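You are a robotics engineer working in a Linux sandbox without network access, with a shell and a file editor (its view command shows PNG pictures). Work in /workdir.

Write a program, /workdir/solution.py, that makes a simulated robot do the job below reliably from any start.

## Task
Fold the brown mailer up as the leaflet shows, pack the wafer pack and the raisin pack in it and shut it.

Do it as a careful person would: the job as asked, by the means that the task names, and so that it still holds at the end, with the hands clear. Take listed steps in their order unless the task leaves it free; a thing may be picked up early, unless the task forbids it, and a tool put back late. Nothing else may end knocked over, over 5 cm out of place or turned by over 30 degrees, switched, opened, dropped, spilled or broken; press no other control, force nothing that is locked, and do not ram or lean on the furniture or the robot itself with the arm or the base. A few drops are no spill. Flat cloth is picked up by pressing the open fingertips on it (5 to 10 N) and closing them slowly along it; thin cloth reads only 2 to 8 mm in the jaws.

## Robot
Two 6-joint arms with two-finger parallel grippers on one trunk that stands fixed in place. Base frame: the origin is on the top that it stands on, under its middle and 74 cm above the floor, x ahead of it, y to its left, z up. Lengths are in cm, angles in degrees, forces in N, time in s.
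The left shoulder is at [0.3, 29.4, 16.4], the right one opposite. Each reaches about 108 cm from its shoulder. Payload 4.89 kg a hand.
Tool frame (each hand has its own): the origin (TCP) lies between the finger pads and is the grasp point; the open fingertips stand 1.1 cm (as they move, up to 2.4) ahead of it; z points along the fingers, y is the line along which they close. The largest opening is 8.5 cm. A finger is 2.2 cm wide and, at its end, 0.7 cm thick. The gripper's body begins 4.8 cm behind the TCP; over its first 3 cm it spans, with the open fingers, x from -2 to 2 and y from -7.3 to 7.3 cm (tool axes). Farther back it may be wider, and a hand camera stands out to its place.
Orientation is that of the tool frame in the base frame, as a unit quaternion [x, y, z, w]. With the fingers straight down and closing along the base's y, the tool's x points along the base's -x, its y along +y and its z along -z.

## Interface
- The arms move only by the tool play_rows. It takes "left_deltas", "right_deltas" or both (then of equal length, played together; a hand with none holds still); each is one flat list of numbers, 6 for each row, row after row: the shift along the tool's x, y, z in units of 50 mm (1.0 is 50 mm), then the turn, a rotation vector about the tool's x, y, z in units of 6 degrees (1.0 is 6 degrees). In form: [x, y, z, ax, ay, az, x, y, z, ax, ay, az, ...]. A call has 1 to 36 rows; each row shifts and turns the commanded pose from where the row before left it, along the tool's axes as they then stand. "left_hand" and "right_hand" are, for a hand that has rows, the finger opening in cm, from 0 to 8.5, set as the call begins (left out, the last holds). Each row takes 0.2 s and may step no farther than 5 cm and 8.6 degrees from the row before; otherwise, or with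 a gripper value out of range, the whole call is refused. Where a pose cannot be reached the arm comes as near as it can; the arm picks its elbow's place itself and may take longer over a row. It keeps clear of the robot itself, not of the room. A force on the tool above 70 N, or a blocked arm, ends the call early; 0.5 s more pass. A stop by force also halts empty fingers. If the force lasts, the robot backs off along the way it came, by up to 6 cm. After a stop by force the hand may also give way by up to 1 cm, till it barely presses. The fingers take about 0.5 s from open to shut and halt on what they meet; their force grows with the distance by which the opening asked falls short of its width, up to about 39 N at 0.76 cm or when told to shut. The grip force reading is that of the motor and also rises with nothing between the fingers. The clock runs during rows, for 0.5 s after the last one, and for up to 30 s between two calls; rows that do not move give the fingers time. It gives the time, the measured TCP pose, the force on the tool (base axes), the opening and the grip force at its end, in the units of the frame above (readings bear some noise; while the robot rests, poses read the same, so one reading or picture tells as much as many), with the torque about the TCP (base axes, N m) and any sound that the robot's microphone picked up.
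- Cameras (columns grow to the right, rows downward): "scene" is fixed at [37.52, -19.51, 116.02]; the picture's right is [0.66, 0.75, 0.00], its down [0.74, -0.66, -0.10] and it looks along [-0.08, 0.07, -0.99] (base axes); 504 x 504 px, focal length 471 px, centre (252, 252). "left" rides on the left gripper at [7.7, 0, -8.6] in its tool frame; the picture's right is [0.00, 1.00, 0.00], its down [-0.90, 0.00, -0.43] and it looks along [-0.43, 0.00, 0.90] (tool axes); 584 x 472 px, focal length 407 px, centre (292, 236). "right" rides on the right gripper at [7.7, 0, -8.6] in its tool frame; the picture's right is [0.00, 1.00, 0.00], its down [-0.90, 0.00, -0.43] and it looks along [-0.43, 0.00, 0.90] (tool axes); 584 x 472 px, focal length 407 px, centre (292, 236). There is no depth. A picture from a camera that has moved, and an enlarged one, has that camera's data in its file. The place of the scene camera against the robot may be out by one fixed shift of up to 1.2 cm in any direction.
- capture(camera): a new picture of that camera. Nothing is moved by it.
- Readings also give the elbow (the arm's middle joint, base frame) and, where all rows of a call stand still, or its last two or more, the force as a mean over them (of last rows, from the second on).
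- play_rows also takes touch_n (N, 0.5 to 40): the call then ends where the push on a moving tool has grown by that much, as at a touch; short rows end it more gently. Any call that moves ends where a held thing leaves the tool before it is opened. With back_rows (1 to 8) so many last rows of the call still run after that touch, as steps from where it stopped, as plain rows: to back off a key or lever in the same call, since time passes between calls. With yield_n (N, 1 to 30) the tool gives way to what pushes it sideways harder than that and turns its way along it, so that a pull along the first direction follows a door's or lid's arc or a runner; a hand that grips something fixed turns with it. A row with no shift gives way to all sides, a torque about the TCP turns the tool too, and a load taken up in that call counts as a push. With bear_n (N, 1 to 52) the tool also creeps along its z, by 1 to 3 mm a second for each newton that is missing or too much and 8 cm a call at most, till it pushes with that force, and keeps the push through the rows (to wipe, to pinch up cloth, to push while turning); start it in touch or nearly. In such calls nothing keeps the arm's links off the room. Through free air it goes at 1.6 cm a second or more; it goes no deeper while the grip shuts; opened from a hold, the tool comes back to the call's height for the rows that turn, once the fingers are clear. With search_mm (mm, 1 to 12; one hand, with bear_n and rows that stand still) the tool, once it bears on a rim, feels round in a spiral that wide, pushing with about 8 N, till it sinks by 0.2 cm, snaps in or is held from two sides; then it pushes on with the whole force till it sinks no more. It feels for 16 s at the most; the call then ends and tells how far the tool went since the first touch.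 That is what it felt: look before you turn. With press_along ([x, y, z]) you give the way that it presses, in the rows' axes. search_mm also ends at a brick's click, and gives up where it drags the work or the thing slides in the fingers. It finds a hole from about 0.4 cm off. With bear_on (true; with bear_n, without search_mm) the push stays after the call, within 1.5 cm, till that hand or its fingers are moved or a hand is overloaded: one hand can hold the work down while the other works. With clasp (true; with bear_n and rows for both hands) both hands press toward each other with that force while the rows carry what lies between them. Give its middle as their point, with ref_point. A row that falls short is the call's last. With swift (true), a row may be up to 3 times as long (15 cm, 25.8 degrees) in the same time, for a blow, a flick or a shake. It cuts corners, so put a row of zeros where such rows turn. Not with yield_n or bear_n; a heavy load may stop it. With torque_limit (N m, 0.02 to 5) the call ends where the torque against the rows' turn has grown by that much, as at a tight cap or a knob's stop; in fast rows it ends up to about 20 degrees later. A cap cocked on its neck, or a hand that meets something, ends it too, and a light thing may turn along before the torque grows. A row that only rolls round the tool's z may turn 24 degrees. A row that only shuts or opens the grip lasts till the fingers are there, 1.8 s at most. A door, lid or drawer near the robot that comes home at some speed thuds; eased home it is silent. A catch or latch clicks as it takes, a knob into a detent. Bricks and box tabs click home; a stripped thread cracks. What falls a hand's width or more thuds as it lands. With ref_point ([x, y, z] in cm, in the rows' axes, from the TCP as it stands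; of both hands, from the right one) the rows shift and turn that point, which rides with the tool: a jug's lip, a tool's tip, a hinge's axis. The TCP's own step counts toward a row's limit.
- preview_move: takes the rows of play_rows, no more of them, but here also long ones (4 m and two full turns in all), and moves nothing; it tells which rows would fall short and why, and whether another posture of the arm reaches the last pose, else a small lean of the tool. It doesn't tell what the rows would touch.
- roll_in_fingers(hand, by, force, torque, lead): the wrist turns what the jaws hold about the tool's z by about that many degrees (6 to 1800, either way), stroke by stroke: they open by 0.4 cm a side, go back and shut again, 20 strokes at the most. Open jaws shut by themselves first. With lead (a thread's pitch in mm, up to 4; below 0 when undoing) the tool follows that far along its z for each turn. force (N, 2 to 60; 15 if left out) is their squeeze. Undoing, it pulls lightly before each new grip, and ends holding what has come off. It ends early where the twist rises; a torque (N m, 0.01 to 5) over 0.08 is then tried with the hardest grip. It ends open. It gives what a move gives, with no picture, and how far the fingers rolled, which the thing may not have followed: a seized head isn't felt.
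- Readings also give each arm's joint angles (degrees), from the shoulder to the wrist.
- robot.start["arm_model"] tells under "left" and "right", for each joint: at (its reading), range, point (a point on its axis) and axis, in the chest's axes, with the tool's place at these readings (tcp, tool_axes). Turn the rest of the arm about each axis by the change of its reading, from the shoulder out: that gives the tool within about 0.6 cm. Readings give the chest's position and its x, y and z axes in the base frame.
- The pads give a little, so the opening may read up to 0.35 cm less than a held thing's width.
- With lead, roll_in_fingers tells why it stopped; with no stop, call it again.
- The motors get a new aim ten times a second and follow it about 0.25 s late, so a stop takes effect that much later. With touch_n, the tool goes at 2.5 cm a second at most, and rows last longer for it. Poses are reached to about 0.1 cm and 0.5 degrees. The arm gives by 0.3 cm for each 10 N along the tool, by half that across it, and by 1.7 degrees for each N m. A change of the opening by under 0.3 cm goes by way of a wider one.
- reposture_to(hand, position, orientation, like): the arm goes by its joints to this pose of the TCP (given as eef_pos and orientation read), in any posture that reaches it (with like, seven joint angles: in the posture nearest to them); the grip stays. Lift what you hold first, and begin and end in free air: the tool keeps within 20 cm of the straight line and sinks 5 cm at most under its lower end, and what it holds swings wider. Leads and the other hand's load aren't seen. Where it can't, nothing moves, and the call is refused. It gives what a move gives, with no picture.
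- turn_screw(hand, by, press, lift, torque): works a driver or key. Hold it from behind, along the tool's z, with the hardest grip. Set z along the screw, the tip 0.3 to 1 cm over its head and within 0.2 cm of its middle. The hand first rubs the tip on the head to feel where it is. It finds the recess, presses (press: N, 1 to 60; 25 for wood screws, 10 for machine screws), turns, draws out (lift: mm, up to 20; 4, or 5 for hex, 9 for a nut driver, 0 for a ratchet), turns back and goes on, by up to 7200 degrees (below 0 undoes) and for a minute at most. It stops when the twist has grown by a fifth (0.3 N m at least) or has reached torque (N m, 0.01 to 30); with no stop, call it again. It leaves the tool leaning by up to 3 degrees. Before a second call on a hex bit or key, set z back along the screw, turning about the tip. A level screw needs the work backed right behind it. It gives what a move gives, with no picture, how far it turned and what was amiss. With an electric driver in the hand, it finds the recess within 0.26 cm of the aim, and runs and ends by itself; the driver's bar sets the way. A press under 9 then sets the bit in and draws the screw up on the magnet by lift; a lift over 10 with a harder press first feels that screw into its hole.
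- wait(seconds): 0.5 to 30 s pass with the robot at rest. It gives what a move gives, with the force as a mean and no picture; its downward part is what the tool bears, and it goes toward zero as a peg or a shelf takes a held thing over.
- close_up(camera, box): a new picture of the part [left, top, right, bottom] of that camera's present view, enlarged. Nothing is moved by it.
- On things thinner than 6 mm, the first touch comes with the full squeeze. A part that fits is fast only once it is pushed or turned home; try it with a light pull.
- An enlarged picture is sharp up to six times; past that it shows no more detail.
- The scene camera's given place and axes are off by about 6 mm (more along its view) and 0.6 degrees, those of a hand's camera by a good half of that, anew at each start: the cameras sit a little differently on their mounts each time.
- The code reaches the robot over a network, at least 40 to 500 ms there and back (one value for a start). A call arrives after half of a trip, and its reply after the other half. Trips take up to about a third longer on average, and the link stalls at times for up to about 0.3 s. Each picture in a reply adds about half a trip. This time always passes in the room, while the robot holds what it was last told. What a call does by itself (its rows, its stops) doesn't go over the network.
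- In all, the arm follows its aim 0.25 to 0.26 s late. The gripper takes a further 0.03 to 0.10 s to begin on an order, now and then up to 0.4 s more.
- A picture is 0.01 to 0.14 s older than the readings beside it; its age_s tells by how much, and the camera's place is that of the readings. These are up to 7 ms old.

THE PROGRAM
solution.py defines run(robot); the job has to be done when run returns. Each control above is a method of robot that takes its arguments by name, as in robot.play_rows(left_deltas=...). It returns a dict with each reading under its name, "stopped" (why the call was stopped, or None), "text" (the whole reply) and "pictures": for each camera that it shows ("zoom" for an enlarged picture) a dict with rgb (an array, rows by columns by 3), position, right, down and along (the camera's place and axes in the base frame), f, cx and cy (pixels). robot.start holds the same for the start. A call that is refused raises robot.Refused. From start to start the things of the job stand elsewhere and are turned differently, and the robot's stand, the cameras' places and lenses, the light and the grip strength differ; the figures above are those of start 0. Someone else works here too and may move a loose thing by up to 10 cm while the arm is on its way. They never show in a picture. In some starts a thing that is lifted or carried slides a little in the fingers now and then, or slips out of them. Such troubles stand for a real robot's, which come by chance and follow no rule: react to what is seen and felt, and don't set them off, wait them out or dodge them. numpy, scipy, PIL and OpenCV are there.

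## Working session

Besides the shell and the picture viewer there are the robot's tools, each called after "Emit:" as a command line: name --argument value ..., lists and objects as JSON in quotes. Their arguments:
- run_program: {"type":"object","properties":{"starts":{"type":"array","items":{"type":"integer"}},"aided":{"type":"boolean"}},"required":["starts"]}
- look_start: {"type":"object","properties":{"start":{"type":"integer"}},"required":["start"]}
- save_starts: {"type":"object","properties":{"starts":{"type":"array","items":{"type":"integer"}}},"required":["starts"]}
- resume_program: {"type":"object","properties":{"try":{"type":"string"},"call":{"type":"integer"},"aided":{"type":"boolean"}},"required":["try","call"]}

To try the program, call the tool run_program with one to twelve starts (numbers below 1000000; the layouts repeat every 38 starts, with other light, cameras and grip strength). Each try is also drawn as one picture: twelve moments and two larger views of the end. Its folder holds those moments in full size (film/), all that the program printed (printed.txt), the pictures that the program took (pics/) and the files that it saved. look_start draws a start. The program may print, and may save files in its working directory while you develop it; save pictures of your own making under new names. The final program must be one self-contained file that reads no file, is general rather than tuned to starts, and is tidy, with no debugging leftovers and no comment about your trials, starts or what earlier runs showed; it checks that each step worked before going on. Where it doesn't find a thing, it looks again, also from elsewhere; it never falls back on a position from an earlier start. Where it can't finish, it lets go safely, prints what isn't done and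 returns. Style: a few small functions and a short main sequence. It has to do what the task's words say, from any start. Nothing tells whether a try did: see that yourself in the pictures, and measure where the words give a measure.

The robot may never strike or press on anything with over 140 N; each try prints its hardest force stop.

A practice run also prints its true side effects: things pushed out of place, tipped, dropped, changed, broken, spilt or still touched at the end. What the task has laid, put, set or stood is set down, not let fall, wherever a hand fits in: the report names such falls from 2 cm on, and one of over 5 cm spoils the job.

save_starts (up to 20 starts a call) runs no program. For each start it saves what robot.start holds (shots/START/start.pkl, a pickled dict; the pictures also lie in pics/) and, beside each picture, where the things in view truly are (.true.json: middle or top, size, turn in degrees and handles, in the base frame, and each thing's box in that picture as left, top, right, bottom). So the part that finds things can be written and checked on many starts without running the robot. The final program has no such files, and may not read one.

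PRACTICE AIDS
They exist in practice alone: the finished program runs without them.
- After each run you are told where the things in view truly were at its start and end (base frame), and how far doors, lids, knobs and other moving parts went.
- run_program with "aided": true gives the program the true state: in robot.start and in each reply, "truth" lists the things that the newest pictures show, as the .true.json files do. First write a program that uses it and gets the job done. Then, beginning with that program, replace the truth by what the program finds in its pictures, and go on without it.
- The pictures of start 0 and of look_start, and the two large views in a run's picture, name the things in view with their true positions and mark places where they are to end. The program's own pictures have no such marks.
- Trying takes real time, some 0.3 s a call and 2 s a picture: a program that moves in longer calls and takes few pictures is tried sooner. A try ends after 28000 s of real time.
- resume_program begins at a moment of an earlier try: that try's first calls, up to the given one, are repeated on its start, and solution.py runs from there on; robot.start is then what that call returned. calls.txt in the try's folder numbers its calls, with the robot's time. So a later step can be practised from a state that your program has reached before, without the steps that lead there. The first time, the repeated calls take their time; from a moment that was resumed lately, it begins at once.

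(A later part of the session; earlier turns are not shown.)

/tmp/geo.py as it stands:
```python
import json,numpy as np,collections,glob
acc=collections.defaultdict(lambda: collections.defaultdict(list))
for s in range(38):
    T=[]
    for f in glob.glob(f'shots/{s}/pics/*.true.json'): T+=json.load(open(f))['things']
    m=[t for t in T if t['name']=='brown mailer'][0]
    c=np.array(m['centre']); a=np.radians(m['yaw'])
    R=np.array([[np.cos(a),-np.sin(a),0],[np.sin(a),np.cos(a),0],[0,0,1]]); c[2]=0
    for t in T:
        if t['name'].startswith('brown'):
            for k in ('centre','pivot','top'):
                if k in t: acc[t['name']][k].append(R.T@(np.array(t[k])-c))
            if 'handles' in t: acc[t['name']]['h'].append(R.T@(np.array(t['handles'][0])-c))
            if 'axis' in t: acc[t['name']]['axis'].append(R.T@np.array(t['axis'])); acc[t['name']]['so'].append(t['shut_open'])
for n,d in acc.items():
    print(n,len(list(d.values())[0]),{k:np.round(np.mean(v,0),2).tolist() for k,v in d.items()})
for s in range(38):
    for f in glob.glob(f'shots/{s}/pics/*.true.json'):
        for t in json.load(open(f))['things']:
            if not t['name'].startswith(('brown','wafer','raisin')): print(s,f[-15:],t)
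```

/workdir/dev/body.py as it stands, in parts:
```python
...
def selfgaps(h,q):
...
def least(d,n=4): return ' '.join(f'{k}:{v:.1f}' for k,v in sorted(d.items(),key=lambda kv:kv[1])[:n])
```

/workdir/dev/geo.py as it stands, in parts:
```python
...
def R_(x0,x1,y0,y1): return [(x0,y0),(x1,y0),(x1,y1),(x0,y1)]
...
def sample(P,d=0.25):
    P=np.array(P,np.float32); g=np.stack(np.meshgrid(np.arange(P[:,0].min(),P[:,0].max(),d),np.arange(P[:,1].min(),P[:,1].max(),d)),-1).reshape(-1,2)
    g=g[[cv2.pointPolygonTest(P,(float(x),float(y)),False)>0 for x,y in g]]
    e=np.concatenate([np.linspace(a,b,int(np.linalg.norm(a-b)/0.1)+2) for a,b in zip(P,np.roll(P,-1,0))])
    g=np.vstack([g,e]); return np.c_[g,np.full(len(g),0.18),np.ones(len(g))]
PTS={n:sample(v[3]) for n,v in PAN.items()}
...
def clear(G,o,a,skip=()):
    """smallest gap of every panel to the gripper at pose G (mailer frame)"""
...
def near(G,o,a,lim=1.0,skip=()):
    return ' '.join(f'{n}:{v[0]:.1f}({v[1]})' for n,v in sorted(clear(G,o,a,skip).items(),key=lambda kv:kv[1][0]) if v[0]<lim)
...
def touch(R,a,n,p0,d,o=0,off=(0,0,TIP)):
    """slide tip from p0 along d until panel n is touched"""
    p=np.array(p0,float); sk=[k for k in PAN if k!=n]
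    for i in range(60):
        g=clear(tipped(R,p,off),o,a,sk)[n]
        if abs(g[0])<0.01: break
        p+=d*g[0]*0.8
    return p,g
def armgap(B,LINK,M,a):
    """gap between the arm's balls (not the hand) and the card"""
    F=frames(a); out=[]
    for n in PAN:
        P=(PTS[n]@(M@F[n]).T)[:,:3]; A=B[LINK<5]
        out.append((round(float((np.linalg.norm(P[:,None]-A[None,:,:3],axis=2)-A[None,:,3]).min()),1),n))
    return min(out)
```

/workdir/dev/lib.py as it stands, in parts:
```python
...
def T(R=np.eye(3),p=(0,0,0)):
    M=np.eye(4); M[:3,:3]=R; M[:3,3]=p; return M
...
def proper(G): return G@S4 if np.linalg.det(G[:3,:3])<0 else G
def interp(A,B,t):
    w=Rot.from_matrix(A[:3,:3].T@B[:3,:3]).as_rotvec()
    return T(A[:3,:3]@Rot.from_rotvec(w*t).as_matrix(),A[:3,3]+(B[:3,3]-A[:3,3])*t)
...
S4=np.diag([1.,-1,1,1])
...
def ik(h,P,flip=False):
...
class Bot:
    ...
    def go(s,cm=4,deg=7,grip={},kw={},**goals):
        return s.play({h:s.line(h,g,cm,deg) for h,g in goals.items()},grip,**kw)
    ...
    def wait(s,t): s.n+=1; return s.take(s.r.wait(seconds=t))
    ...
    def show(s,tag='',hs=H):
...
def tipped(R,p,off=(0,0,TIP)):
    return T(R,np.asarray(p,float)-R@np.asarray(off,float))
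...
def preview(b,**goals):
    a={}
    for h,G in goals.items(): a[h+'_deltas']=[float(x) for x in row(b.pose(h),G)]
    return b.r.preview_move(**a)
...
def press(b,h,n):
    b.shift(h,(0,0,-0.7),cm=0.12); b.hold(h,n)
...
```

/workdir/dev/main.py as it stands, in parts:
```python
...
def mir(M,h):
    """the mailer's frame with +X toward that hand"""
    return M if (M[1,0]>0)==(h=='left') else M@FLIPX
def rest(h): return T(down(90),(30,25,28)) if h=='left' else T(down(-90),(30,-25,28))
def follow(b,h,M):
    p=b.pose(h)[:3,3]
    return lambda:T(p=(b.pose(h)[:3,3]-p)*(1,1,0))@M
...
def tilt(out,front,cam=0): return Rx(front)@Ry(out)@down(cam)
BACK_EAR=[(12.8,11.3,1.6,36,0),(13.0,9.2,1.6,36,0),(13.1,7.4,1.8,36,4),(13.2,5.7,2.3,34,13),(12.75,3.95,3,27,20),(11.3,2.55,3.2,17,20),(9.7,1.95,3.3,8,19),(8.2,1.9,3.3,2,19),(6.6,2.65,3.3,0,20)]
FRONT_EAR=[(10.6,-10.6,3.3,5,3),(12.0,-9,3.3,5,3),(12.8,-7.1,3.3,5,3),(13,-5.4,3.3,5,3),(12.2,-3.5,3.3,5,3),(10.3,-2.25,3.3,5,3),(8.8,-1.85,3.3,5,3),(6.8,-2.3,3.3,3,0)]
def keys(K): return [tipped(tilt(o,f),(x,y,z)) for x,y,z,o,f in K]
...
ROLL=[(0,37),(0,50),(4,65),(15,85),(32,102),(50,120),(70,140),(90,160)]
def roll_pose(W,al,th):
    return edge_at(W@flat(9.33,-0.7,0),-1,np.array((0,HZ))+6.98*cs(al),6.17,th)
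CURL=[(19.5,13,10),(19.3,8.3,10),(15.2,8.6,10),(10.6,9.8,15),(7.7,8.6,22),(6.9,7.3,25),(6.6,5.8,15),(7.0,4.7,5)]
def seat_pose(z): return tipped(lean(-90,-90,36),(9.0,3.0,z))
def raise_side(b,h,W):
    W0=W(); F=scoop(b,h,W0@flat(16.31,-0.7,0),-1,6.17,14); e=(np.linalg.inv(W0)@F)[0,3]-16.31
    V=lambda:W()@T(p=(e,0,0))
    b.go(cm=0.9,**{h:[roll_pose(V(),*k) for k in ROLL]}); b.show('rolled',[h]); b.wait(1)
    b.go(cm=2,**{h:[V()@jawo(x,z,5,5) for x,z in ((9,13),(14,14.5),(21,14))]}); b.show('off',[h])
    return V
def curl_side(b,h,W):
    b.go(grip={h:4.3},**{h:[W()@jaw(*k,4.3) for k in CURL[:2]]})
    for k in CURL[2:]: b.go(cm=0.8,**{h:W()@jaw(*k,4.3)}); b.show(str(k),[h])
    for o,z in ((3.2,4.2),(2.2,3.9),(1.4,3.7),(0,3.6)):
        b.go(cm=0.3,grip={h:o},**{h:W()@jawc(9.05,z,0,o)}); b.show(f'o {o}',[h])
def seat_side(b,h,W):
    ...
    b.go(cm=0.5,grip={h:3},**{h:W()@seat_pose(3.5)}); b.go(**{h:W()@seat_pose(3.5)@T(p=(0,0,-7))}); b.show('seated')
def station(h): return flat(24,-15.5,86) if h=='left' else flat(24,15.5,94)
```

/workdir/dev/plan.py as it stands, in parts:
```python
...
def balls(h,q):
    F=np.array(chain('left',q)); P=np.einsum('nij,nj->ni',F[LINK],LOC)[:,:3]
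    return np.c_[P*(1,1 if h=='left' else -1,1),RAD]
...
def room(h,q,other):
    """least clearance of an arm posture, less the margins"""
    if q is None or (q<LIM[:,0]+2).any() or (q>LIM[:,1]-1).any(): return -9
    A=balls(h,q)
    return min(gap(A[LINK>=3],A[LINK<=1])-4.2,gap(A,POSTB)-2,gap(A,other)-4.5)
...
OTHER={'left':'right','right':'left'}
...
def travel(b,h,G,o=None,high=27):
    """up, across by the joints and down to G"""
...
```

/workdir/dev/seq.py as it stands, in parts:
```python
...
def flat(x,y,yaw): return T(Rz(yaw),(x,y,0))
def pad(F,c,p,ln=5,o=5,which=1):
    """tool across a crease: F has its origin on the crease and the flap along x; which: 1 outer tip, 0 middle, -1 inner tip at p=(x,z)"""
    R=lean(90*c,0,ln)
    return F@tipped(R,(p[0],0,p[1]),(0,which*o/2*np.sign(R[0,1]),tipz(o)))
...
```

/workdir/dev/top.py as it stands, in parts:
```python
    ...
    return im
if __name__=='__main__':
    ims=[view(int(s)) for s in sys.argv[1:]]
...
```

```bash
cd /workdir; cat > /tmp/w/e1.py <<'E'
import sys; sys.path.insert(0,'/workdir/dev')
from main import *
import geo
K=keys(BACK_EAR); ang=[-33,-26,-5,18,42,75,97,118,142]
for box in (0,1):
    if box: geo.PTS['rlw']=geo.sample(geo.R_(8.22,13.65,12.15,22.2))
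    for i in range(len(K)-1):
        for t in (0,0.5):
            G=interp(K[i],K[i+1],t); a=dict(bw=93,fw=92,lid=-18,rbe=ang[i]+(ang[i+1]-ang[i])*t,rfe=-33)
            c=geo.clear(G,0,a); print(box,i+t,' '.join(f'{n}:{c[n][0]:.1f}({c[n][1]},{np.round(c[n][2],1)})' for n in ('rlw','rbe')))
E
python /tmp/w/e1.py
```

```text
0 0 rlw:2.0(block,[13.6  7.4 14. ]) rbe:1.1(knuckle+,[13.3  8.2  4.7])
0 0.5 rlw:1.1(block,[13.6  7.2 13.4]) rbe:0.7(back+,[13.4  8.1  2. ])
0 1 rlw:0.5(block,[13.6  7.1 13.1]) rbe:-0.1(back+,[13.6  7.8  2.1])
0 1.5 rlw:0.6(block,[13.6  7.1 13.1]) rbe:-0.2(back+,[13.9  6.9  1.9])
0 2 rlw:0.6(block,[13.6  7.2 13.3]) rbe:-0.2(back+,[14.1  5.9  4.6])
0 2.5 rlw:0.6(block,[13.6  7.3 13.6]) rbe:-0.2(back+,[13.9  4.9  4.7])
0 3 rlw:2.1(block,[13.6  7.2 13.3]) rbe:-0.3(back+,[13.   4.2  3.4])
0 3.5 rlw:1.1(link-,[13.6  6.6 11.1]) rbe:-0.3(back+,[12.7  3.4  3.6])
0 4 rlw:0.3(palm,[13.6  6.7 11.6]) rbe:-0.3(back+,[12.4  2.5  3.8])
0 4.5 rlw:-0.2(palm,[13.6  6.8 11.7]) rbe:-0.2(back+,[11.4  1.6  3.8])
0 5 rlw:0.3(palm,[13.6  6.7 11.4]) rbe:0.1(back+,[10.2  0.9  3.8])
0 5.5 rlw:0.5(palm,[13.6  6.6 11.3]) rbe:-0.0(pad+,[9.3 1.5 3.3])
0 6 rlw:0.8(palm,[12.7  6.6 11.3]) rbe:-0.2(pad-,[8.7 2.5 3.8])
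0 6.5 rlw:0.9(palm,[11.5  6.7 11.5]) rbe:-0.3(back-,[8.1 2.5 4.6])
0 7 rlw:1.0(palm,[10.5  6.7 11.5]) rbe:-0.4(back-,[7.5 2.5 4.6])
0 7.5 rlw:0.7(palm,[ 9.5  6.8 11.7]) rbe:-0.5(back-,[6.9 2.9 4.6])
1 0 rlw:1.3(link+,[13.6  5.6  7.4]) rbe:1.1(knuckle+,[13.3  8.2  4.7])
1 0.5 rlw:0.6(link+,[13.6  5.5  7.2]) rbe:0.7(back+,[13.4  8.1  2. ])
1 1 rlw:0.5(block,[13.6  7.1 13.1]) rbe:-0.1(back+,[13.6  7.8  2.1])
1 1.5 rlw:0.3(knuckle+,[13.6  5.4  6.7]) rbe:-0.2(back+,[13.9  6.9  1.9])
1 2 rlw:0.3(knuckle+,[13.6  5.4  6.7]) rbe:-0.2(back+,[14.1  5.9  4.6])
1 2.5 rlw:0.2(knuckle+,[13.6  5.4  6.7]) rbe:-0.2(back+,[13.9  4.9  4.7])
1 3 rlw:-0.0(knuckle-,[13.6  5.4  6.8]) rbe:-0.3(back+,[13.   4.2  3.4])
1 3.5 rlw:-0.4(knuckle-,[13.6  5.7  7.6]) rbe:-0.3(back+,[12.7  3.4  3.6])
1 4 rlw:-0.2(link-,[13.6  6.2  9.8]) rbe:-0.3(back+,[12.4  2.5  3.8])
1 4.5 rlw:-0.2(palm,[13.6  6.8 11.8]) rbe:-0.2(back+,[11.4  1.6  3.8])
1 5 rlw:0.3(palm,[13.6  6.7 11.4]) rbe:0.1(back+,[10.2  0.9  3.8])
1 5.5 rlw:0.5(palm,[13.6  6.6 11.3]) rbe:-0.0(pad+,[9.3 1.5 3.3])
1 6 rlw:0.8(palm,[12.7  6.6 11.3]) rbe:-0.2(pad-,[8.7 2.5 3.8])
1 6.5 rlw:0.9(palm,[11.5  6.7 11.5]) rbe:-0.3(back-,[8.1 2.5 4.6])
1 7 rlw:1.0(palm,[10.5  6.7 11.5]) rbe:-0.4(back-,[7.5 2.5 4.6])
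1 7.5 rlw:0.7(palm,[ 9.5  6.8 11.7]) rbe:-0.5(back-,[6.9 2.9 4.6])
```

```bash
cd /workdir; cat > /tmp/w/e2.py <<'E'
import sys; sys.path.insert(0,'/workdir/dev')
from main import *
import geo
geo.PTS['rlw']=geo.sample(geo.R_(8.22,13.65,12.15,22.2)); geo.PTS['llw']=geo.sample(geo.R_(-13.65,-8.22,12.15,22.2))
S=[flat(27,16,84),flat(27,16,90)]
HP=tipped(tilt(-5,10,180),(-6,-1.5,0.45))
def rep(G,a,o=0):
    out=geo.near(G,o,a,2.0)
    for M in S:
        W=mir(M,'right'); qh=ik('left',proper(W@HP)); q=ik('right',proper(W@G))
        out+=f" | room {room('right',q,balls('left',qh)):.1f}"
        if q is not None: out+=f" arm {geo.armgap(balls('right',q),LINK,W,a)}"
    return out+f" q{np.round(q) if q is not None else q}"
a0=dict(bw=91,fw=91,lid=-16,rbe=-33,rfe=-33,lbe=-33,lfe=-33)
for M in S:
    W=mir(M,'right'); qh=ik('left',proper(W@HP)); print('holder',np.round(qh),geo.armgap(balls('left',qh),LINK,W,a0),geo.near(HP,0,dict(a0,low=90,lwt=90,liw=90,lbe=90,lfe=90),2))
def solve(name,sy,rows):
    for ang,r,z,o,f,c in rows:
        a=dict(a0); a[name]=ang
        if name=='rfe': a['rbe']=90
        d=np.array([np.cos(np.radians(ang)),-sy*np.sin(np.radians(ang)),0]); n=np.array([np.sin(np.radians(ang)),sy*np.cos(np.radians(ang)),0])
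        R=tilt(o,f,c); p,g=geo.touch(R,a,name,np.array((9,sy*5.5,z))+r*d+4*n,-n)
        print(ang,(*np.round(p,1).tolist(),o,f,c),'at',np.round(g[2],1),rep(tipped(R,p),a))
if __name__=='__main__':
    solve('rbe',1,[(-33,3.9,1.5,45,0,0),(-10,3.9,1.5,45,0,0),(15,3.9,1.6,45,8,0),(40,3.9,2,42,20,-15),(65,3.9,2.8,30,28,-45),(90,3.7,3.3,18,28,-75),(115,3.6,3.3,10,25,-90),(140,3.4,3.3,8,22,-90),(160,3.2,3.3,8,20,-90)])
    solve('rfe',-1,[(-33,3.7,3.3,8,5,-90),(0,3.7,3.3,8,5,-90),(30,3.7,3.3,8,5,-90),(60,3.7,3.3,8,5,-90),(90,3.7,3.3,8,5,-90),(115,3.6,3.3,8,5,-90),(140,3.4,3.3,8,3,-90),(160,3.2,3.3,8,0,-90)])
E
python /tmp/w/e2.py
```

```text
holder [ 10.  -5. 146. 131.  84. -86.] (4.2, 'tf') fw:-1.1(link-) liw:-0.1(link-) lwt:-0.1(link-) base:-0.1(pad-) table:0.2(pad-) lfe:0.3(link-) lbe:0.5(knuckle+) low:0.6(link-)
holder [  9.  -7. 148. 132.  84. -81.] (4.5, 'tf') fw:-1.1(link-) liw:-0.1(link-) lwt:-0.1(link-) base:-0.1(pad-) table:0.2(pad-) lfe:0.3(link-) lbe:0.5(knuckle+) low:0.6(link-)
-33 (9.8, 11.4, 1.5, 45, 0, 0) at [13.3  8.4  3.7] rlw:-0.4(palm) rbe:-0.0(knuckle+) table:0.7(pad+) | room 0.7 arm (11.3, 'rlw') | room 2.1 arm (11.3, 'rlw') q[ 46.  29. 152. 217.  61. -34.]
-10 (12.5, 8.0, 1.5, 45, 0, 0) at [14.   6.5  1.5] rbe:0.0(back+) rlw:0.7(knuckle+) table:0.7(pad+) row:1.2(back+) | room 3.3 arm (13.7, 'rlw') | room 2.8 arm (13.7, 'rlw') q[ 37.  27. 155. 213.  56. -43.]
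15 (13.2, 6.2, 1.6, 45, 8, 0) at [12.9  4.6  2.7] rbe:0.0(back+) row:0.4(pad+) table:0.7(pad+) rlw:1.2(knuckle-) rwt:1.3(back+) riw:1.8(back+) | room 3.0 arm (15.1, 'rlw') | room 3.6 arm (15.2, 'rlw') q[ 31.  23. 154. 198.  49. -48.]
40 (13.1, 4.3, 2.0, 42, 20, -15) at [12.5  2.7  2.9] rbe:0.0(back+) row:0.8(pad+) rlw:1.0(knuckle-) table:1.1(pad+) rwt:1.8(pad-) | room 5.6 arm (16.7, 'rlw') | room 7.3 arm (16.6, 'rlw') q[ 27.  17. 147. 170.  45. -67.]
65 (12.1, 2.6, 2.8, 30, 28, -45) at [10.8  1.7  3.9] rbe:0.0(back+) rlw:1.6(knuckle-) row:1.8(pad+) rfe:1.8(palm) | room 9.8 arm (16.5, 'rlw') | room 9.8 arm (16.0, 'rlw') q[  30.   15.  133.  140.   50. -100.]
90 (10.5, 1.8, 3.3, 18, 28, -75) at [9.  1.8 4.7] rbe:0.0(back+) fw:1.8(link+) rfe:1.9(link+) | room 4.9 arm (15.2, 'rlw') | room 4.9 arm (14.8, 'rlw') q[  36.   17.  121.  126.   59. -128.]
115 (8.8, 1.6, 3.3, 10, 25, -90) at [7.4 2.2 4.7] rbe:0.0(back+) | room 1.8 arm (14.0, 'rlw') | room 1.8 arm (13.5, 'rlw') q[  41.   20.  114.  121.   66. -139.]
140 (7.3, 2.2, 3.3, 8, 22, -90) at [5.9 3.  4.5] rbe:0.0(back+) | room 0.3 arm (12.7, 'rlw') | room 0.3 arm (12.3, 'rlw') q[  45.   20.  113.  123.   69. -136.]
160 (6.4, 3.2, 3.3, 8, 20, -90) at [5.7 4.4 3.7] rbe:0.0(pad+) bw:1.2(pad-) rlw:1.7(knuckle-) lid:1.8(knuckle-) | room 0.0 arm (11.6, 'rlw') | room 0.0 arm (11.0, 'tf') q[  47.   20.  113.  125.   70. -133.]
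-33 (11.1, -9.1, 3.3, 8, 5, -90) at [12.6 -7.9  3.8] rfe:0.0(back-) | room 5.3 arm (15.5, 'rlw') | room 5.3 arm (14.8, 'rlw') q[  39.   19.  115.  135.   81. -141.]
0 (12.7, -6.9, 3.3, 8, 5, -90) at [13.2 -5.6  3.3] rfe:0.0(pad-) fw:1.8(knuckle+) | room 5.9 arm (15.2, 'rlw') | room 5.9 arm (14.4, 'rlw') q[  39.   16.  119.  136.   81. -141.]
30 (13.1, -5.1, 3.3, 8, 5, -90) at [11.8 -4.   4.3] rfe:0.0(back+) fw:2.0(knuckle+) | room 5.9 arm (14.6, 'rlw') | room 5.9 arm (13.9, 'rlw') q[  40.   15.  121.  137.   81. -140.]
60 (12.4, -3.2, 3.3, 8, 5, -90) at [11.  -2.1  4.2] rfe:0.0(back+) fw:1.4(knuckle+) | room 5.0 arm (13.5, 'rlw') | room 5.0 arm (12.9, 'rlw') q[  42.   14.  122.  138.   81. -137.]
90 (10.4, -1.8, 3.3, 8, 5, -90) at [ 9.  -1.3  4.2] rfe:0.0(back+) rbe:1.1(back+) fw:1.5(knuckle+) | room 3.1 arm (12.1, 'rlw') | room 3.1 arm (11.7, 'rlw') q[  45.   16.  120.  138.   81. -135.]
115 (9.0, -1.5, 3.3, 8, 5, -90) at [ 7.8 -2.8  4.5] rfe:0.0(back+) rbe:0.8(pad-) fw:1.7(knuckle+) | room 1.7 arm (11.6, 'rlw') | room 1.7 arm (11.1, 'rlw') q[  46.   17.  119.  138.   81. -133.]
140 (7.5, -2.0, 3.3, 8, 3, -90) at [ 6.3 -3.3  5. ] rfe:0.0(back+) rbe:1.2(back-) fw:1.4(knuckle-) | room 0.2 arm (10.8, 'rlw') | room 0.2 arm (10.2, 'tf') q[  48.   18.  117.  139.   82. -132.]
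160 (6.5, -2.9, 3.3, 8, 0, -90) at [ 5.2 -4.2  4.3] rfe:0.0(back+) fw:0.7(knuckle-) | room -0.8 arm (10.0, 'tf') | room -0.8 arm (9.4, 'tf') q[  49.   20.  116.  141.   85. -131.]
```

```bash
cd /workdir; cat > /tmp/w/e3.py <<'E'
import sys; sys.path.insert(0,'/workdir/dev')
from main import *
import geo
geo.PTS['rlw']=geo.sample(geo.R_(8.22,13.65,12.15,22.2)); geo.PTS['llw']=geo.sample(geo.R_(-13.65,-8.22,12.15,22.2))
M=flat(27,16,84); W=mir(M,'right')
HP=[tipped(tilt(-25,15,-90),(-6.5,-1.5,0.9)),FLIPX@seat_pose(2.2)@S4]
a0=dict(bw=91,fw=91,lid=-16,rbe=-33,rfe=-33,lbe=-33,lfe=-33)
QH=[ik('left',proper(W@G)) for G in HP]
for G,qh in zip(HP,QH): print('holder',np.round(qh),geo.armgap(balls('left',qh),LINK,W,a0),geo.near(G,0,a0,2),room('left',qh,balls('right',ik('right',rest('right')))))
def rep(G,a,o=0):
    out=geo.near(G,o,a,2.0); q=ik('right',proper(W@G))
    for qh in QH: out+=f" | {room('right',q,balls('left',qh)):.1f}"
    return out
def solve(name,sy,rows):
    for ang,r,z,o,f,c in rows:
        a=dict(a0); a[name]=ang
        if name=='rfe': a['rbe']=90
        d=np.array([np.cos(np.radians(ang)),-sy*np.sin(np.radians(ang)),0]); n=np.array([np.sin(np.radians(ang)),sy*np.cos(np.radians(ang)),0])
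        R=tilt(o,f,c); p,g=geo.touch(R,a,name,np.array((9,sy*5.5,z))+r*d+4*n,-n)
        print(ang,(*np.round(p,1).tolist(),o,f,c),'at',np.round(g[2],1),rep(tipped(R,p),a))
if __name__=='__main__':
    for p in ((12.9,11.5,1.5),(12.9,9.2,1.5),(13,7.5,1.5)): print(p,rep(tipped(tilt(45,0,0),p),a0))
    solve('rbe',1,[(15,4.0,1.5,46,6,0),(40,4.0,1.8,45,18,-12),(65,3.9,2.6,36,28,-40),(90,3.6,3.3,24,28,-70),(115,3.4,3.3,18,26,-90),(140,3.2,3.3,18,23,-90),(160,3.0,3.3,18,22,-90)])
    solve('rfe',-1,[(-33,3.7,3.3,15,0,-90),(0,3.7,3.3,15,0,-90),(30,3.7,3.3,15,0,-90),(60,3.5,3.3,15,0,-90),(90,3.4,3.3,15,0,-90),(115,3.3,3.3,15,0,-90),(140,3.2,3.3,17,0,-90),(160,3.0,3.3,18,-3,-90)])
    a=dict(a0,rbe=90,rfe=90)
    for k in ROLL: print(k,rep(roll_pose(np.eye(4),*k),dict(a,row=k[0],riw=k[1]-k[0]),5))
    for k in CURL: print(k,rep(jaw(*k,4.3),dict(a,row=90,riw=90,rwt=90),4.3))
    print(rep(seat_pose(2.2),dict(a,row=90,riw=90,rwt=90),1))
    print(rep(pad(flat(16.31,-0.7,0),-1,(7,0),6),a,5))
E
python /tmp/w/e3.py
```

```text
holder [ -8.  -6. 148. 121.  69. 165.] (5.1, 'tf') base:0.0(pad+) table:0.3(pad+) fw:0.3(knuckle-) lfe:0.4(link-) low:1.2(back+) 6.574185107357603
holder [   8.    3.  135.  102.   89. -178.] (9.3, 'tf') base:1.2(pad+) low:1.2(pad+) lfe:1.3(cam) table:1.6(pad+) lbe:1.6(pad-) bw:1.6(pad+) -9
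(12.9, 11.5, 1.5) table:0.7(pad+) rbe:1.4(knuckle+) rlw:1.9(link+) | 0.2 | 0.2
(12.9, 9.2, 1.5) rbe:-0.4(back+) table:0.7(pad+) rlw:1.2(knuckle+) | 2.5 | 2.5
(13, 7.5, 1.5) rbe:-0.4(pad-) table:0.7(pad+) row:1.0(back+) rlw:1.1(knuckle+) rwt:1.7(back+) | 2.8 | 2.8
15 (13.3, 6.2, 1.5, 46, 6, 0) at [13.1  4.5  2.7] rbe:0.0(back+) row:0.3(pad+) table:0.6(pad+) rwt:1.2(back+) rlw:1.5(knuckle+) riw:1.7(back+) | 2.7 | 2.7
40 (13.1, 4.2, 1.8, 45, 18, -12) at [12.7  2.6  2.9] rbe:0.0(back+) row:0.6(pad+) table:0.9(pad+) rlw:1.2(knuckle-) rwt:1.6(back+) | 4.5 | 4.5
65 (12.0, 2.6, 2.6, 36, 28, -40) at [10.9  1.5  3.9] rbe:0.0(back+) row:1.5(pad+) rlw:1.5(knuckle-) table:1.8(pad+) | 10.4 | 10.2
90 (10.4, 1.9, 3.3, 24, 28, -70) at [9.  1.8 4.7] rbe:0.0(back+) fw:1.6(link+) rfe:1.6(link+) | 7.6 | 6.2
115 (8.8, 1.9, 3.3, 18, 26, -90) at [7.5 2.4 4.7] rbe:0.0(back+) | 4.9 | 3.4
140 (7.3, 2.5, 3.3, 18, 23, -90) at [6.1 3.1 4.7] rbe:0.0(back+) bw:1.9(pad-) | 3.8 | 2.2
160 (6.6, 3.4, 3.3, 18, 22, -90) at [6.  4.5 4. ] rbe:0.0(pad+) bw:1.0(pad-) rlw:1.3(knuckle-) lid:1.7(knuckle-) | 3.3 | 1.6
-33 (10.9, -9.3, 3.3, 15, 0, -90) at [12.8 -8.1  4.9] rfe:0.0(back-) | 7.5 | 7.0
0 (12.7, -6.9, 3.3, 15, 0, -90) at [12.8 -5.6  3.3] rfe:0.0(pad-) | 8.6 | 7.7
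30 (13.1, -5.2, 3.3, 15, 0, -90) at [11.8 -4.   4.3] rfe:0.0(back+) | 8.8 | 7.6
60 (12.2, -3.3, 3.3, 15, 0, -90) at [11.  -2.1  4.2] rfe:0.0(back+) fw:2.0(knuckle+) | 7.9 | 6.6
90 (10.3, -2.1, 3.3, 15, 0, -90) at [ 9.  -3.1  4.3] rfe:0.0(back+) rbe:1.3(back+) fw:1.8(knuckle+) | 6.1 | 4.7
115 (9.0, -1.8, 3.3, 15, 0, -90) at [ 7.9 -3.1  4.3] rfe:0.0(back+) rbe:1.1(pad+) fw:1.8(knuckle+) | 4.9 | 3.5
140 (7.6, -2.2, 3.3, 17, 0, -90) at [ 6.5 -3.5  4.5] rfe:0.0(back+) fw:1.3(knuckle-) rbe:1.4(back-) | 3.8 | 2.4
160 (6.7, -3.2, 3.3, 18, -3, -90) at [ 5.5 -4.3  4.5] rfe:0.0(back+) fw:0.6(knuckle-) | 3.0 | 1.7
(0, 37) riw:-0.0(pad-) table:1.5(pad-) rwt:1.7(pad+) row:1.7(pad+) | 12.7 | 11.0
(0, 50) riw:0.0(pad-) | 11.8 | 10.2
(4, 65) riw:-0.0(pad-) | 10.6 | 9.1
(15, 85) riw:-0.0(pad-) rfe:1.9(back+) | 8.8 | 7.4
(32, 102) riw:-0.0(pad-) | 7.6 | 6.4
(50, 120) riw:-0.0(pad-) | 5.9 | 5.0
(70, 140) riw:-0.0(pad-) | 3.7 | 2.6
(90, 160) riw:-0.0(pad-) | 1.1 | -0.6
(19.5, 13, 10)  | 14.2 | 14.2
(19.3, 8.3, 10)  | 12.2 | 12.2
(15.2, 8.6, 10)  | 13.3 | 12.0
(10.6, 9.8, 15)  | 10.3 | 9.1
(7.7, 8.6, 22)  | 8.1 | 6.2
(6.9, 7.3, 25) row:1.3(pad-) rwt:1.6(pad-) rfe:1.6(pad-) riw:1.8(pad+) rbe:1.8(pad-) | 7.3 | 5.5
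(6.6, 5.8, 15) row:1.3(pad-) rfe:1.6(pad-) rbe:1.6(pad-) riw:1.6(pad+) rwt:1.6(pad+) | 5.2 | 3.8
(7.0, 4.7, 5) riw:1.3(pad+) rwt:1.3(pad+) row:1.8(pad-) rfe:1.8(pad+) rbe:1.9(pad+) | 3.8 | 2.3
riw:-0.0(pad+) row:-0.0(pad-) rwt:0.0(palm) rbe:0.3(pad-) rfe:0.5(pad-) base:1.2(pad+) table:1.5(pad+) bw:1.6(pad+) | 2.3 | 0.5
table:-0.1(pad-) riw:0.2(pad+) rwt:1.2(pad+) row:1.7(back+) | 11.5 | 11.5
```

```bash
cd /workdir; python - <<'E'
s=open('dev/main.py').read()
i=s.index('BACK_EAR='); j=s.index('ROLL=')
s=s[:i]+'''BACK_EAR=[(12.9,11.2,1.5,45,0,0),(13.0,7.8,1.5,45,0,0),(13.3,6.2,1.7,46,6,0),(13.1,4.2,1.9,45,18,-12),(12.0,2.6,2.6,36,28,-40),(10.4,1.9,3.3,24,28,-70),(8.8,1.9,3.3,18,26,-90),(7.3,2.5,3.3,18,23,-90),(6.6,3.4,3.3,18,22,-90)]
FRONT_EAR=[(10.6,-10.8,3.3,15,0,-90),(12,-8.5,3.3,15,0,-90),(12.7,-6.9,3.3,15,0,-90),(13.1,-5.2,3.3,15,0,-90),(12.2,-3.3,3.3,15,0,-90),(10.3,-2.1,3.3,15,0,-90),(9,-1.8,3.3,15,0,-90),(7.6,-2.2,3.3,17,0,-90),(6.7,-3.2,3.3,18,-3,-90)]
def keys(K): return [tipped(tilt(o,f,c),(x,y,z)) for x,y,z,o,f,c in K]
def ears(b,h,W,high=27):
    for K,via in ((keys(BACK_EAR),(2,0,2)),(keys(FRONT_EAR),(0,0,6))):
        travel(b,h,W()@T(p=via)@K[0],0,high); b.show('ear start',[h]); high=11
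        b.go(cm=1.2,**{h:[W()@k for k in K[:5]]}); b.show('ear',[h]); b.go(cm=1.2,**{h:[W()@k for k in K[5:]]}); b.show('ear',[h]); b.wait(2); b.show('ear',[h])
        b.go(cm=1.5,**{h:[W()@k for k in (K[-2],K[-3],K[-4],up(6)@K[-4])]}); b.show('ear done',[h])
def hold_floor(b,h,M):
    W=mir(M,OTHER[h]); G=W@tipped(tilt(-25,12,-90),(-6.5,-1,0.9))
    travel(b,h,up(0.5)@G,0,27); press(b,h,40); b.show('held',[h])
    return follow(b,h,W)
'''+s[j:]
s=s.replace("def station(h): return flat(24,-15.5,86) if h=='left' else flat(24,15.5,94)","def station(h): return flat(27,-15,87) if h=='left' else flat(27,15,93)")
open('dev/main.py','w').write(s)
E
cat > solution.py <<'E'
import sys; sys.path.insert(0,'/workdir/dev')
from main import *
def run(robot):
    b=Bot(robot); b.show('start'); A,B='left','right'
    travel(b,B,rest(B))
    W=hold_floor(b,A,flat(27.5,16.1,84))
    ears(b,B,W); W=raise_side(b,B,W); curl_side(b,B,W); seat_side(b,B,W)
E
```

```text
(no output)
```

Emit:
resume_program --try "runs/062_start5" --call 74 --aided true

```text
start 5: the program ran to its end; ended at 174 s after 8 calls; force stops 0; side effects: mailer is still touched; picture: runs/065_start5/film.png
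truly, at the start (base frame, cm): brown mailer middle [29.7, -0.6, 0.2], turned 94.0 degrees; wafer pack middle [29.3, -33.9, 0.9], turned 156.0 degrees; brown mailer inside top [29.3, -0.7, 0.3], turned 94.0 degrees; raisin pack middle [23.6, 42.6, 0.9], turned -154.0 degrees; brown mailer right front ear middle [37.5, 11.4, 0.2], turned to -0.0 degrees (shut 90.0, open 0.0); brown mailer right inner wall middle [28.3, 18.7, 0.2], turned to 0.0 degrees (shut 90.0, open 0.0); brown mailer right wall top middle [28.6, 15.3, 0.2], turned to 0.0 degrees (shut 90.0, open 0.0); brown mailer left front ear middle [39.1, -11.5, 0.2], turned to -0.0 degrees (shut 90.0, open 0.0); brown mailer right outer wall middle [28.8, 11.8, 0.2], turned to -0.0 degrees (shut 90.0, open 0.0); brown mailer front wall middle [38.4, 0.0, 0.2], turned to 0.0 degrees (shut 90.0, open 0.0); brown mailer left inner wall middle [31.0, -20.0, 0.2], turned to 0.0 degrees (shut 90.0, open 0.0); brown mailer left wall top middle [30.8, -16.6, 0.2], turned to 0.0 degrees (shut 90.0, open 0.0); brown mailer left outer wall middle [30.6, -13.1, 0.2], turned to -0.0 degrees (shut 90.0, open 0.0); brown mailer right back ear middle [20.2, 10.2, 0.2], turned to 0.0 degrees (shut 90.0, open 0.0)
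truly, at the end (base frame, cm): brown mailer middle [27.5, 16.0, 0.2], turned 84.0 degrees; wafer pack middle [29.3, -33.9, 0.9], turned 156.0 degrees; brown mailer inside top [27.1, 16.0, 0.3], turned 84.0 degrees; brown mailer right outer wall middle [28.9, 28.4, 0.2], turned to 0.1 degrees (shut 90.0, open 0.0); brown mailer right front ear middle [35.6, 26.2, 3.2], turned to -34.4 degrees (shut 90.0, open 0.0); brown mailer left lid wing middle [18.7, 6.4, 11.7], turned to 0.2 degrees (shut 90.0, open 0.0); brown mailer front wall middle [33.0, 15.4, 3.3], turned to 92.8 degrees (shut 90.0, open 0.0); brown mailer left back ear middle [19.3, 5.7, 3.1], turned to -31.6 degrees (shut 90.0, open 0.0); brown mailer right back ear middle [21.7, 27.8, 3.1], turned to -31.6 degrees (shut 90.0, open 0.0); brown mailer back wall middle [21.8, 16.6, 3.3], turned to 88.1 degrees (shut 90.0, open 0.0); brown mailer right inner wall middle [29.7, 35.3, 0.2], turned to 0.0 degrees (shut 90.0, open 0.0); brown mailer right lid wing middle [21.0, 27.3, 11.7], turned to 0.3 degrees (shut 90.0, open 0.0); brown mailer left wall top middle [25.7, 0.1, 0.2], turned to -1.3 degrees (shut 90.0, open 0.0); brown mailer left inner wall middle [25.4, -3.3, 0.2], turned to 1.1 degrees (shut 90.0, open 0.0); brown mailer left outer wall middle [26.1, 3.6, 0.2], turned to 0.1 degrees (shut 90.0, open 0.0); brown mailer lid middle [19.8, 16.8, 11.6], turned to -17.8 degrees (shut 90.0, open 0.0)
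truly, parts that move: brown mailer right front ear turns from 90 (shut) to 0 (open) degrees: -0 at the start, -34.4 to -0 on the way, -34.4 at the end; brown mailer right inner wall turns from 90 (shut) to 0 (open) degrees: 0 at the start, 0 to 0 on the way, 0 at the end; brown mailer right wall top turns from 90 (shut) to 0 (open) degrees: 0 at the start, 0 to 0 on the way, 0 at the end; brown mailer left front ear turns from 90 (shut) to 0 (open) degrees: -0 at the start, -34.4 to -0 on the way, -34.4 at the end; brown mailer right outer wall turns from 90 (shut) to 0 (open) degrees: -0 at the start, -0 to 0.1 on the way, 0.1 at the end; brown mailer front wall turns from 90 (shut) to 0 (open) degrees: 0 at the start, 0 to 92.9 on the way, 92.8 at the end; brown mailer left inner wall turns from 90 (shut) to 0 (open) degrees: 0 at the start, 0 to 1.5 on the way, 1.1 at the end; brown mailer left wall top turns from 90 (shut) to 0 (open) degrees: 0 at the start, -1.3 to 0 on the way, -1.3 at the end
[0] start l:36.4,13.2,16.8 e0.0,0.0,0.0 F0,-0,-0 o0.0 r:25.7,-0.7,1.6 e0.0,0.0,0.0 F-4,-4,38 o8.6 | M27.5,16.1,84 bw=88 fw=93 lbe=-32 lfe=-34 liw=2 lid=-18 tf=2
[7] held l:29.7,23.7,2.6 e0.0,0.0,0.0 F-6,2,40 o0.0 | M27.5,16.0,84 
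   ! right hand out of reach, approached as far as the arm can: row 14 (row 14: the arm would meet the robot's body; short by 3.5 cm and 0.0 degrees)
[8] FAIL l:29.7,23.7,2.6 e0.0,0.0,0.0 F-6,0,40 o0.0 r:14.6,0.4,8.7 e-0.0,-0.4,3.5 F-0,0,-0 o0.0 |  bw=88 fw=93 lbe=-32 lfe=-34 lid=-18 tf=2
```

```bash
cd /workdir; cat > /tmp/w/e4.py <<'E'
import sys; sys.path.insert(0,'/workdir/dev')
from main import *
import body
for M in (flat(27.5,16.1,84),flat(27,16,90),flat(27,15,93),flat(27,16,96)):
  W=mir(M,'right')
  for p,o,f,c in (((14.9,11.2,7),45,0,0),((14.9,11.2,3.5),45,0,0),((12.9,11.2,1.5),45,0,0),((12.9,11.2,1.5),45,10,0),((14.9,11.2,3.5),45,10,0),((12.9,11.2,1.5),45,10,15),((12.9,11.2,1.5),45,10,-15)):
    q=ik('right',proper(W@tipped(tilt(o,f,c),p))); print(p,o,f,c,np.round(q),body.least(body.selfgaps('right',q),3))
  print()
E
python /tmp/w/e4.py
```

```text
(14.9, 11.2, 7) 45 0 0 [ 45.  11. 159. 207.  64. -30.] palm-foot:3.7 w2-u1:4.6 w2-u2:4.6
(14.9, 11.2, 3.5) 45 0 0 [ 45.  24. 159. 221.  64. -30.] palm-foot:3.2 w2-u1:4.4 w2-u2:4.5
(12.9, 11.2, 1.5) 45 0 0 [ 48.  31. 155. 225.  65. -27.] palm-foot:3.0 g-foot:5.8 palm-post:6.0
(12.9, 11.2, 1.5) 45 10 0 [ 42.  29. 155. 217.  56. -27.] palm-foot:4.1 w2-u2:6.8 w2-u1:6.9
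(14.9, 11.2, 3.5) 45 10 0 [ 39.  21. 159. 211.  54. -31.] palm-foot:4.3 w2-u1:4.4 w2-u2:4.4
(12.9, 11.2, 1.5) 45 10 15 [ 42.  29. 155. 217.  56. -12.] palm-foot:4.4 w2-u2:6.8 w2-u1:6.9
(12.9, 11.2, 1.5) 45 10 -15 [ 42.  29. 155. 217.  56. -42.] palm-foot:4.1 w2-u2:6.8 w2-u1:6.9

(14.9, 11.2, 7) 45 0 0 [ 37.   6. 160. 197.  56. -43.] w2-u1:3.6 w2-u2:3.7 w1-sh:4.1
(14.9, 11.2, 3.5) 45 0 0 [ 37.  20. 161. 212.  56. -43.] w2-u1:3.1 w2-u2:3.3 w1-u2:3.9
(12.9, 11.2, 1.5) 45 0 0 [ 41.  28. 157. 219.  58. -39.] palm-foot:4.7 w2-u1:5.6 w2-u2:5.6
(12.9, 11.2, 1.5) 45 10 0 [ 36.  25. 156. 206.  50. -40.] palm-foot:5.8 w2-u2:6.1 w2-u1:6.2
(14.9, 11.2, 3.5) 45 10 0 [ 33.  16. 159. 197.  49. -45.] w2-u1:4.0 w2-u2:4.0 w1-u2:4.8
(12.9, 11.2, 1.5) 45 10 15 [ 36.  25. 156. 206.  50. -25.] palm-foot:5.9 w2-u2:6.1 w2-u1:6.2
(12.9, 11.2, 1.5) 45 10 -15 [ 36.  25. 156. 206.  50. -55.] palm-foot:6.0 w2-u2:6.1 w2-u1:6.2

(14.9, 11.2, 7) 45 0 0 [ 31.   1. 161. 188.  52. -53.] w2-u1:2.7 w2-u2:2.7 w1-sh:3.1
(14.9, 11.2, 3.5) 45 0 0 [ 31.  16. 163. 204.  52. -53.] w2-u1:1.9 w2-u2:2.0 w1-sh:2.7
(12.9, 11.2, 1.5) 45 0 0 [ 36.  26. 159. 214.  54. -48.] w2-u1:4.2 w2-u2:4.3 w1-u2:4.9
(12.9, 11.2, 1.5) 45 10 0 [ 32.  21. 158. 197.  47. -50.] w2-u2:5.2 w2-u1:5.2 w1-u2:6.0
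(14.9, 11.2, 3.5) 45 10 0 [ 28.  11. 160. 186.  46. -55.] w2-u2:3.4 w2-u1:3.5 w1-sh:4.2
(12.9, 11.2, 1.5) 45 10 15 [ 32.  21. 158. 197.  47. -35.] w2-u2:5.2 w2-u1:5.2 w1-u2:6.0
(12.9, 11.2, 1.5) 45 10 -15 [ 32.  21. 158. 197.  47. -65.] w2-u2:5.2 w2-u1:5.2 w1-u2:6.0

(14.9, 11.2, 7) 45 0 0 [ 30.   1. 159. 183.  50. -57.] w2-u2:4.0 w2-u1:4.1 w1-sh:4.5
(14.9, 11.2, 3.5) 45 0 0 [ 30.  15. 160. 197.  50. -57.] w2-u1:3.2 w2-u2:3.3 w1-sh:4.1
(12.9, 11.2, 1.5) 45 0 0 [ 34.  24. 158. 207.  52. -52.] w2-u2:5.3 w2-u1:5.3 w1-u2:6.0
(12.9, 11.2, 1.5) 45 10 0 [ 31.  20. 155. 190.  46. -54.] w2-u2:6.5 w2-u1:6.8 w1-u2:7.4
(14.9, 11.2, 3.5) 45 10 0 [ 27.  10. 158. 179.  45. -60.] w2-u2:5.0 w2-u1:5.2 w1-sh:5.9
(12.9, 11.2, 1.5) 45 10 15 [ 31.  20. 155. 190.  46. -39.] w2-u2:6.5 w2-u1:6.8 w1-u2:7.4
(12.9, 11.2, 1.5) 45 10 -15 [ 31.  20. 155. 190.  46. -69.] w2-u2:6.5 w2-u1:6.8 w1-u2:7.4
```

```bash
cd /workdir; cat > solution.py <<'E'
import sys; sys.path.insert(0,'/workdir/dev')
from main import *
import body
def run(robot):
    b=Bot(robot); h='right'
    b.go(right=T(p=(4,2,4))@b.cmd[h])
    for M in (flat(27.5,16.1,84),flat(27,16,90),flat(27,15,93)):
      W=mir(M,h)
      for p,o,f,c in (((14.9,11.2,7),45,0,0),((14.9,11.2,3.5),45,0,0),((12.9,11.2,1.5),45,0,0),((12.9,11.2,1.5),45,10,0),((14.9,11.2,3.5),45,10,0),((14.9,9,1.5),45,10,0),((14.9,11.2,1.5),40,10,0),((14.9,11.2,1.5),40,0,0)):
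        G=proper(W@tipped(tilt(o,f,c),p)); q=ik(h,G); g=body.selfgaps(h,q)
        r=preview(b,right=G); print(p,o,f,c,'q3',round(q[2]),body.least({k:v for k,v in g.items() if 'foot' in k or 'post' in k},1),body.least({k:v for k,v in g.items() if not('foot' in k or 'post' in k)},1),r['text'][:150].replace('\n',' '))
E
```

```text
(no output)
```

Emit:
resume_program --try "runs/065_start5" --call 82

```text
start 5: the program ran to its end; ended at 178 s after 25 calls; force stops 0; side effects: mailer is still touched; mailer left dust is still touched; picture: runs/066_start5/film.png
truly, at the start (base frame, cm): brown mailer middle [29.7, -0.6, 0.2], turned 94.0 degrees; wafer pack middle [29.3, -33.9, 0.9], turned 156.0 degrees; brown mailer inside top [29.3, -0.7, 0.3], turned 94.0 degrees; raisin pack middle [23.6, 42.6, 0.9], turned -154.0 degrees; brown mailer right front ear middle [37.5, 11.4, 0.2], turned to -0.0 degrees (shut 90.0, open 0.0); brown mailer right inner wall middle [28.3, 18.7, 0.2], turned to 0.0 degrees (shut 90.0, open 0.0); brown mailer right wall top middle [28.6, 15.3, 0.2], turned to 0.0 degrees (shut 90.0, open 0.0); brown mailer left front ear middle [39.1, -11.5, 0.2], turned to -0.0 degrees (shut 90.0, open 0.0); brown mailer right outer wall middle [28.8, 11.8, 0.2], turned to -0.0 degrees (shut 90.0, open 0.0); brown mailer front wall middle [38.4, 0.0, 0.2], turned to 0.0 degrees (shut 90.0, open 0.0); brown mailer left inner wall middle [31.0, -20.0, 0.2], turned to 0.0 degrees (shut 90.0, open 0.0); brown mailer left wall top middle [30.8, -16.6, 0.2], turned to 0.0 degrees (shut 90.0, open 0.0); brown mailer left outer wall middle [30.6, -13.1, 0.2], turned to -0.0 degrees (shut 90.0, open 0.0); brown mailer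 right back ear middle [20.2, 10.2, 0.2], turned to 0.0 degrees (shut 90.0, open 0.0)
truly, at the end (base frame, cm): brown mailer middle [27.5, 16.0, 0.5], turned 83.0 degrees; wafer pack middle [29.3, -33.9, 0.9], turned 156.0 degrees; brown mailer inside top [27.1, 16.1, 0.7], turned 83.0 degrees; raisin pack middle [23.6, 42.6, 0.9], turned -154.0 degrees; brown mailer left lid wing middle [19.4, 6.9, 12.6], turned to 8.9 degrees (shut 90.0, open 0.0); brown mailer right outer wall middle [28.9, 28.4, 0.2], turned to 3.4 degrees (shut 90.0, open 0.0); brown mailer right front ear middle [35.7, 26.3, 3.1], turned to -34.4 degrees (shut 90.0, open 0.0); brown mailer right wall top middle [29.3, 31.9, 0.3], turned to 0.0 degrees (shut 90.0, open 0.0); brown mailer front wall middle [33.0, 15.5, 3.6], turned to 92.8 degrees (shut 90.0, open 0.0); brown mailer right back ear middle [21.9, 28.0, 3.1], turned to -31.6 degrees (shut 90.0, open 0.0); brown mailer left back ear middle [19.3, 5.9, 4.0], turned to -31.6 degrees (shut 90.0, open 0.0); brown mailer back wall middle [21.9, 16.8, 3.7], turned to 89.9 degrees (shut 90.0, open 0.0); brown mailer right inner wall middle [29.7, 35.3, 0.3], turned to 0.0 degrees (shut 90.0, open 0.0); brown mailer right lid wing middle [21.5, 27.8, 11.7], turned to 0.3 degrees (shut 90.0, open 0.0); brown mailer left wall top middle [25.7, 0.2, 1.2], turned to -1.2 degrees (shut 90.0, open 0.0); brown mailer left outer wall middle [26.1, 3.6, 1.0], turned to 0.0 degrees (shut 90.0, open 0.0)
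truly, parts that move: brown mailer right front ear turns from 90 (shut) to 0 (open) degrees: -0 at the start, -34.4 to -0 on the way, -34.4 at the end; brown mailer right inner wall turns from 90 (shut) to 0 (open) degrees: 0 at the start, 0 to 0 on the way, 0 at the end; brown mailer right wall top turns from 90 (shut) to 0 (open) degrees: 0 at the start, 0 to 0 on the way, 0 at the end; brown mailer left front ear turns from 90 (shut) to 0 (open) degrees: -0 at the start, -34.4 to -0 on the way, -34.4 at the end; brown mailer right outer wall turns from 90 (shut) to 0 (open) degrees: -0 at the start, -0 to 3.4 on the way, 3.4 at the end; brown mailer front wall turns from 90 (shut) to 0 (open) degrees: 0 at the start, 0 to 92.9 on the way, 92.8 at the end; brown mailer left inner wall turns from 90 (shut) to 0 (open) degrees: 0 at the start, 0 to 1.5 on the way, 1.1 at the end; brown mailer left wall top turns from 90 (shut) to 0 (open) degrees: 0 at the start, -1.3 to 0 on the way, -1.2 at the end
t:4.1 w2-u2:6.8 every row is in reach
(14.9, 11.2, 3.5) 45 10 0 q3 159 palm-foot:4.3 w2-u1:4.4 every row is in reach
(14.9, 9, 1.5) 45 10 0 q3 158 palm-foot:6.5 w2-u1:5.0 every row is in reach
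(14.9, 11.2, 1.5) 40 10 0 q3 157 palm-foot:4.3 w2-u2:5.9 every row is in reach
(14.9, 11.2, 1.5) 40 0 0 q3 157 palm-foot:3.1 w2-u2:5.9 every row is in reach
(14.9, 11.2, 7) 45 0 0 q3 160 palm-foot:5.7 w2-u1:3.6 right hand would fall short: row 1 (row 1: the arm would meet the robot's body; short by 0.7 cm and 1.0 degrees; another posture of the arm reaches th
(14.9, 11.2, 3.5) 45 0 0 q3 161 palm-foot:5.4 w2-u1:3.1 right hand would fall short: row 1 (row 1: the arm would meet the robot's body; short by 1.8 cm and 1.0 degrees; another posture of the arm reaches th
(12.9, 11.2, 1.5) 45 0 0 q3 157 palm-foot:4.7 w2-u1:5.6 every row is in reach
(12.9, 11.2, 1.5) 45 10 0 q3 156 palm-foot:5.8 w2-u2:6.1 every row is in reach
(14.9, 11.2, 3.5) 45 10 0 q3 159 palm-foot:6.4 w2-u1:4.0 right hand would fall short: row 1 (row 1: the arm would meet the robot's body; short by 0.5 cm and 1.0 degrees; another posture of the arm reaches th
(14.9, 9, 1.5) 45 10 0 q3 158 palm-foot:8.5 w2-u2:5.0 every row is in reach
(14.9, 11.2, 1.5) 40 10 0 q3 157 palm-foot:6.3 w2-u2:5.6 every row is in reach
(14.9, 11.2, 1.5) 40 0 0 q3 158 palm-foot:5.1 w2-u1:4.7 every row is in reach
(14.9, 11.2, 7) 45 0 0 q3 161 palm-foot:7.5 w2-u1:2.7 right hand would fall short: row 1 (row 1: the arm would meet the robot's body; short by 1.6 cm and 2.0 degrees; no clear posture reaches the last pos
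(14.9, 11.2, 3.5) 45 0 0 q3 163 palm-foot:7.1 w2-u1:1.9 right hand would fall short: row 1 (row 1: the arm would meet the robot's body; short by 3.3 cm and 3.0 degrees; another posture of the arm reaches th
(12.9, 11.2, 1.5) 45 0 0 q3 159 palm-foot:6.2 w2-u1:4.2 every row is in reach
(12.9, 11.2, 1.5) 45 10 0 q3 158 palm-foot:7.3 w2-u2:5.2 every row is in reach
(14.9, 11.2, 3.5) 45 10 0 q3 160 palm-foot:8.1 w2-u2:3.4 right hand would fall short: row 1 (row 1: the arm would meet the robot's body; short by 1.5 cm and 2.0 degrees; another posture of the arm reaches th
(14.9, 9, 1.5) 45 10 0 q3 158 palm-foot:10.1 w2-u2:4.6 every row is in reach
(14.9, 11.2, 1.5) 40 10 0 q3 158 palm-foot:7.9 w2-u2:5.0 every row is in reach
(14.9, 11.2, 1.5) 40 0 0 q3 160 palm-foot:6.9 w2-u1:3.5 right hand would fall short: row 1 (row 1: the arm would meet the robot's body; short by 1.7 cm and 2.0 degrees; another posture of the arm reaches th
```

```bash
cd /workdir; head -5 runs/066_start5/printed.txt | cut -c1-220; cat runs/065_start5/printed.txt | tail -2
```

```text
(14.9, 11.2, 7) 45 0 0 q3 159 palm-foot:3.7 w2-u1:4.6 every row is in reach
(14.9, 11.2, 3.5) 45 0 0 q3 159 palm-foot:3.2 w2-u1:4.4 every row is in reach
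(12.9, 11.2, 1.5) 45 0 0 q3 155 palm-foot:3.0 w2-u2:7.0 every row is in reach
(12.9, 11.2, 1.5) 45 10 0 q3 155 palm-foot:4.1 w2-u2:6.8 every row is in reach
(14.9, 11.2, 3.5) 45 10 0 q3 159 palm-foot:4.3 w2-u1:4.4 every row is in reach
   ! right hand out of reach, approached as far as the arm can: row 14 (row 14: the arm would meet the robot's body; short by 3.5 cm and 0.0 degrees)
[8] FAIL l:29.7,23.7,2.6 e0.0,0.0,0.0 F-6,0,40 o0.0 r:14.6,0.4,8.7 e-0.0,-0.4,3.5 F-0,0,-0 o0.0 |  bw=88 fw=93 lbe=-32 lfe=-34 lid=-18 tf=2
```

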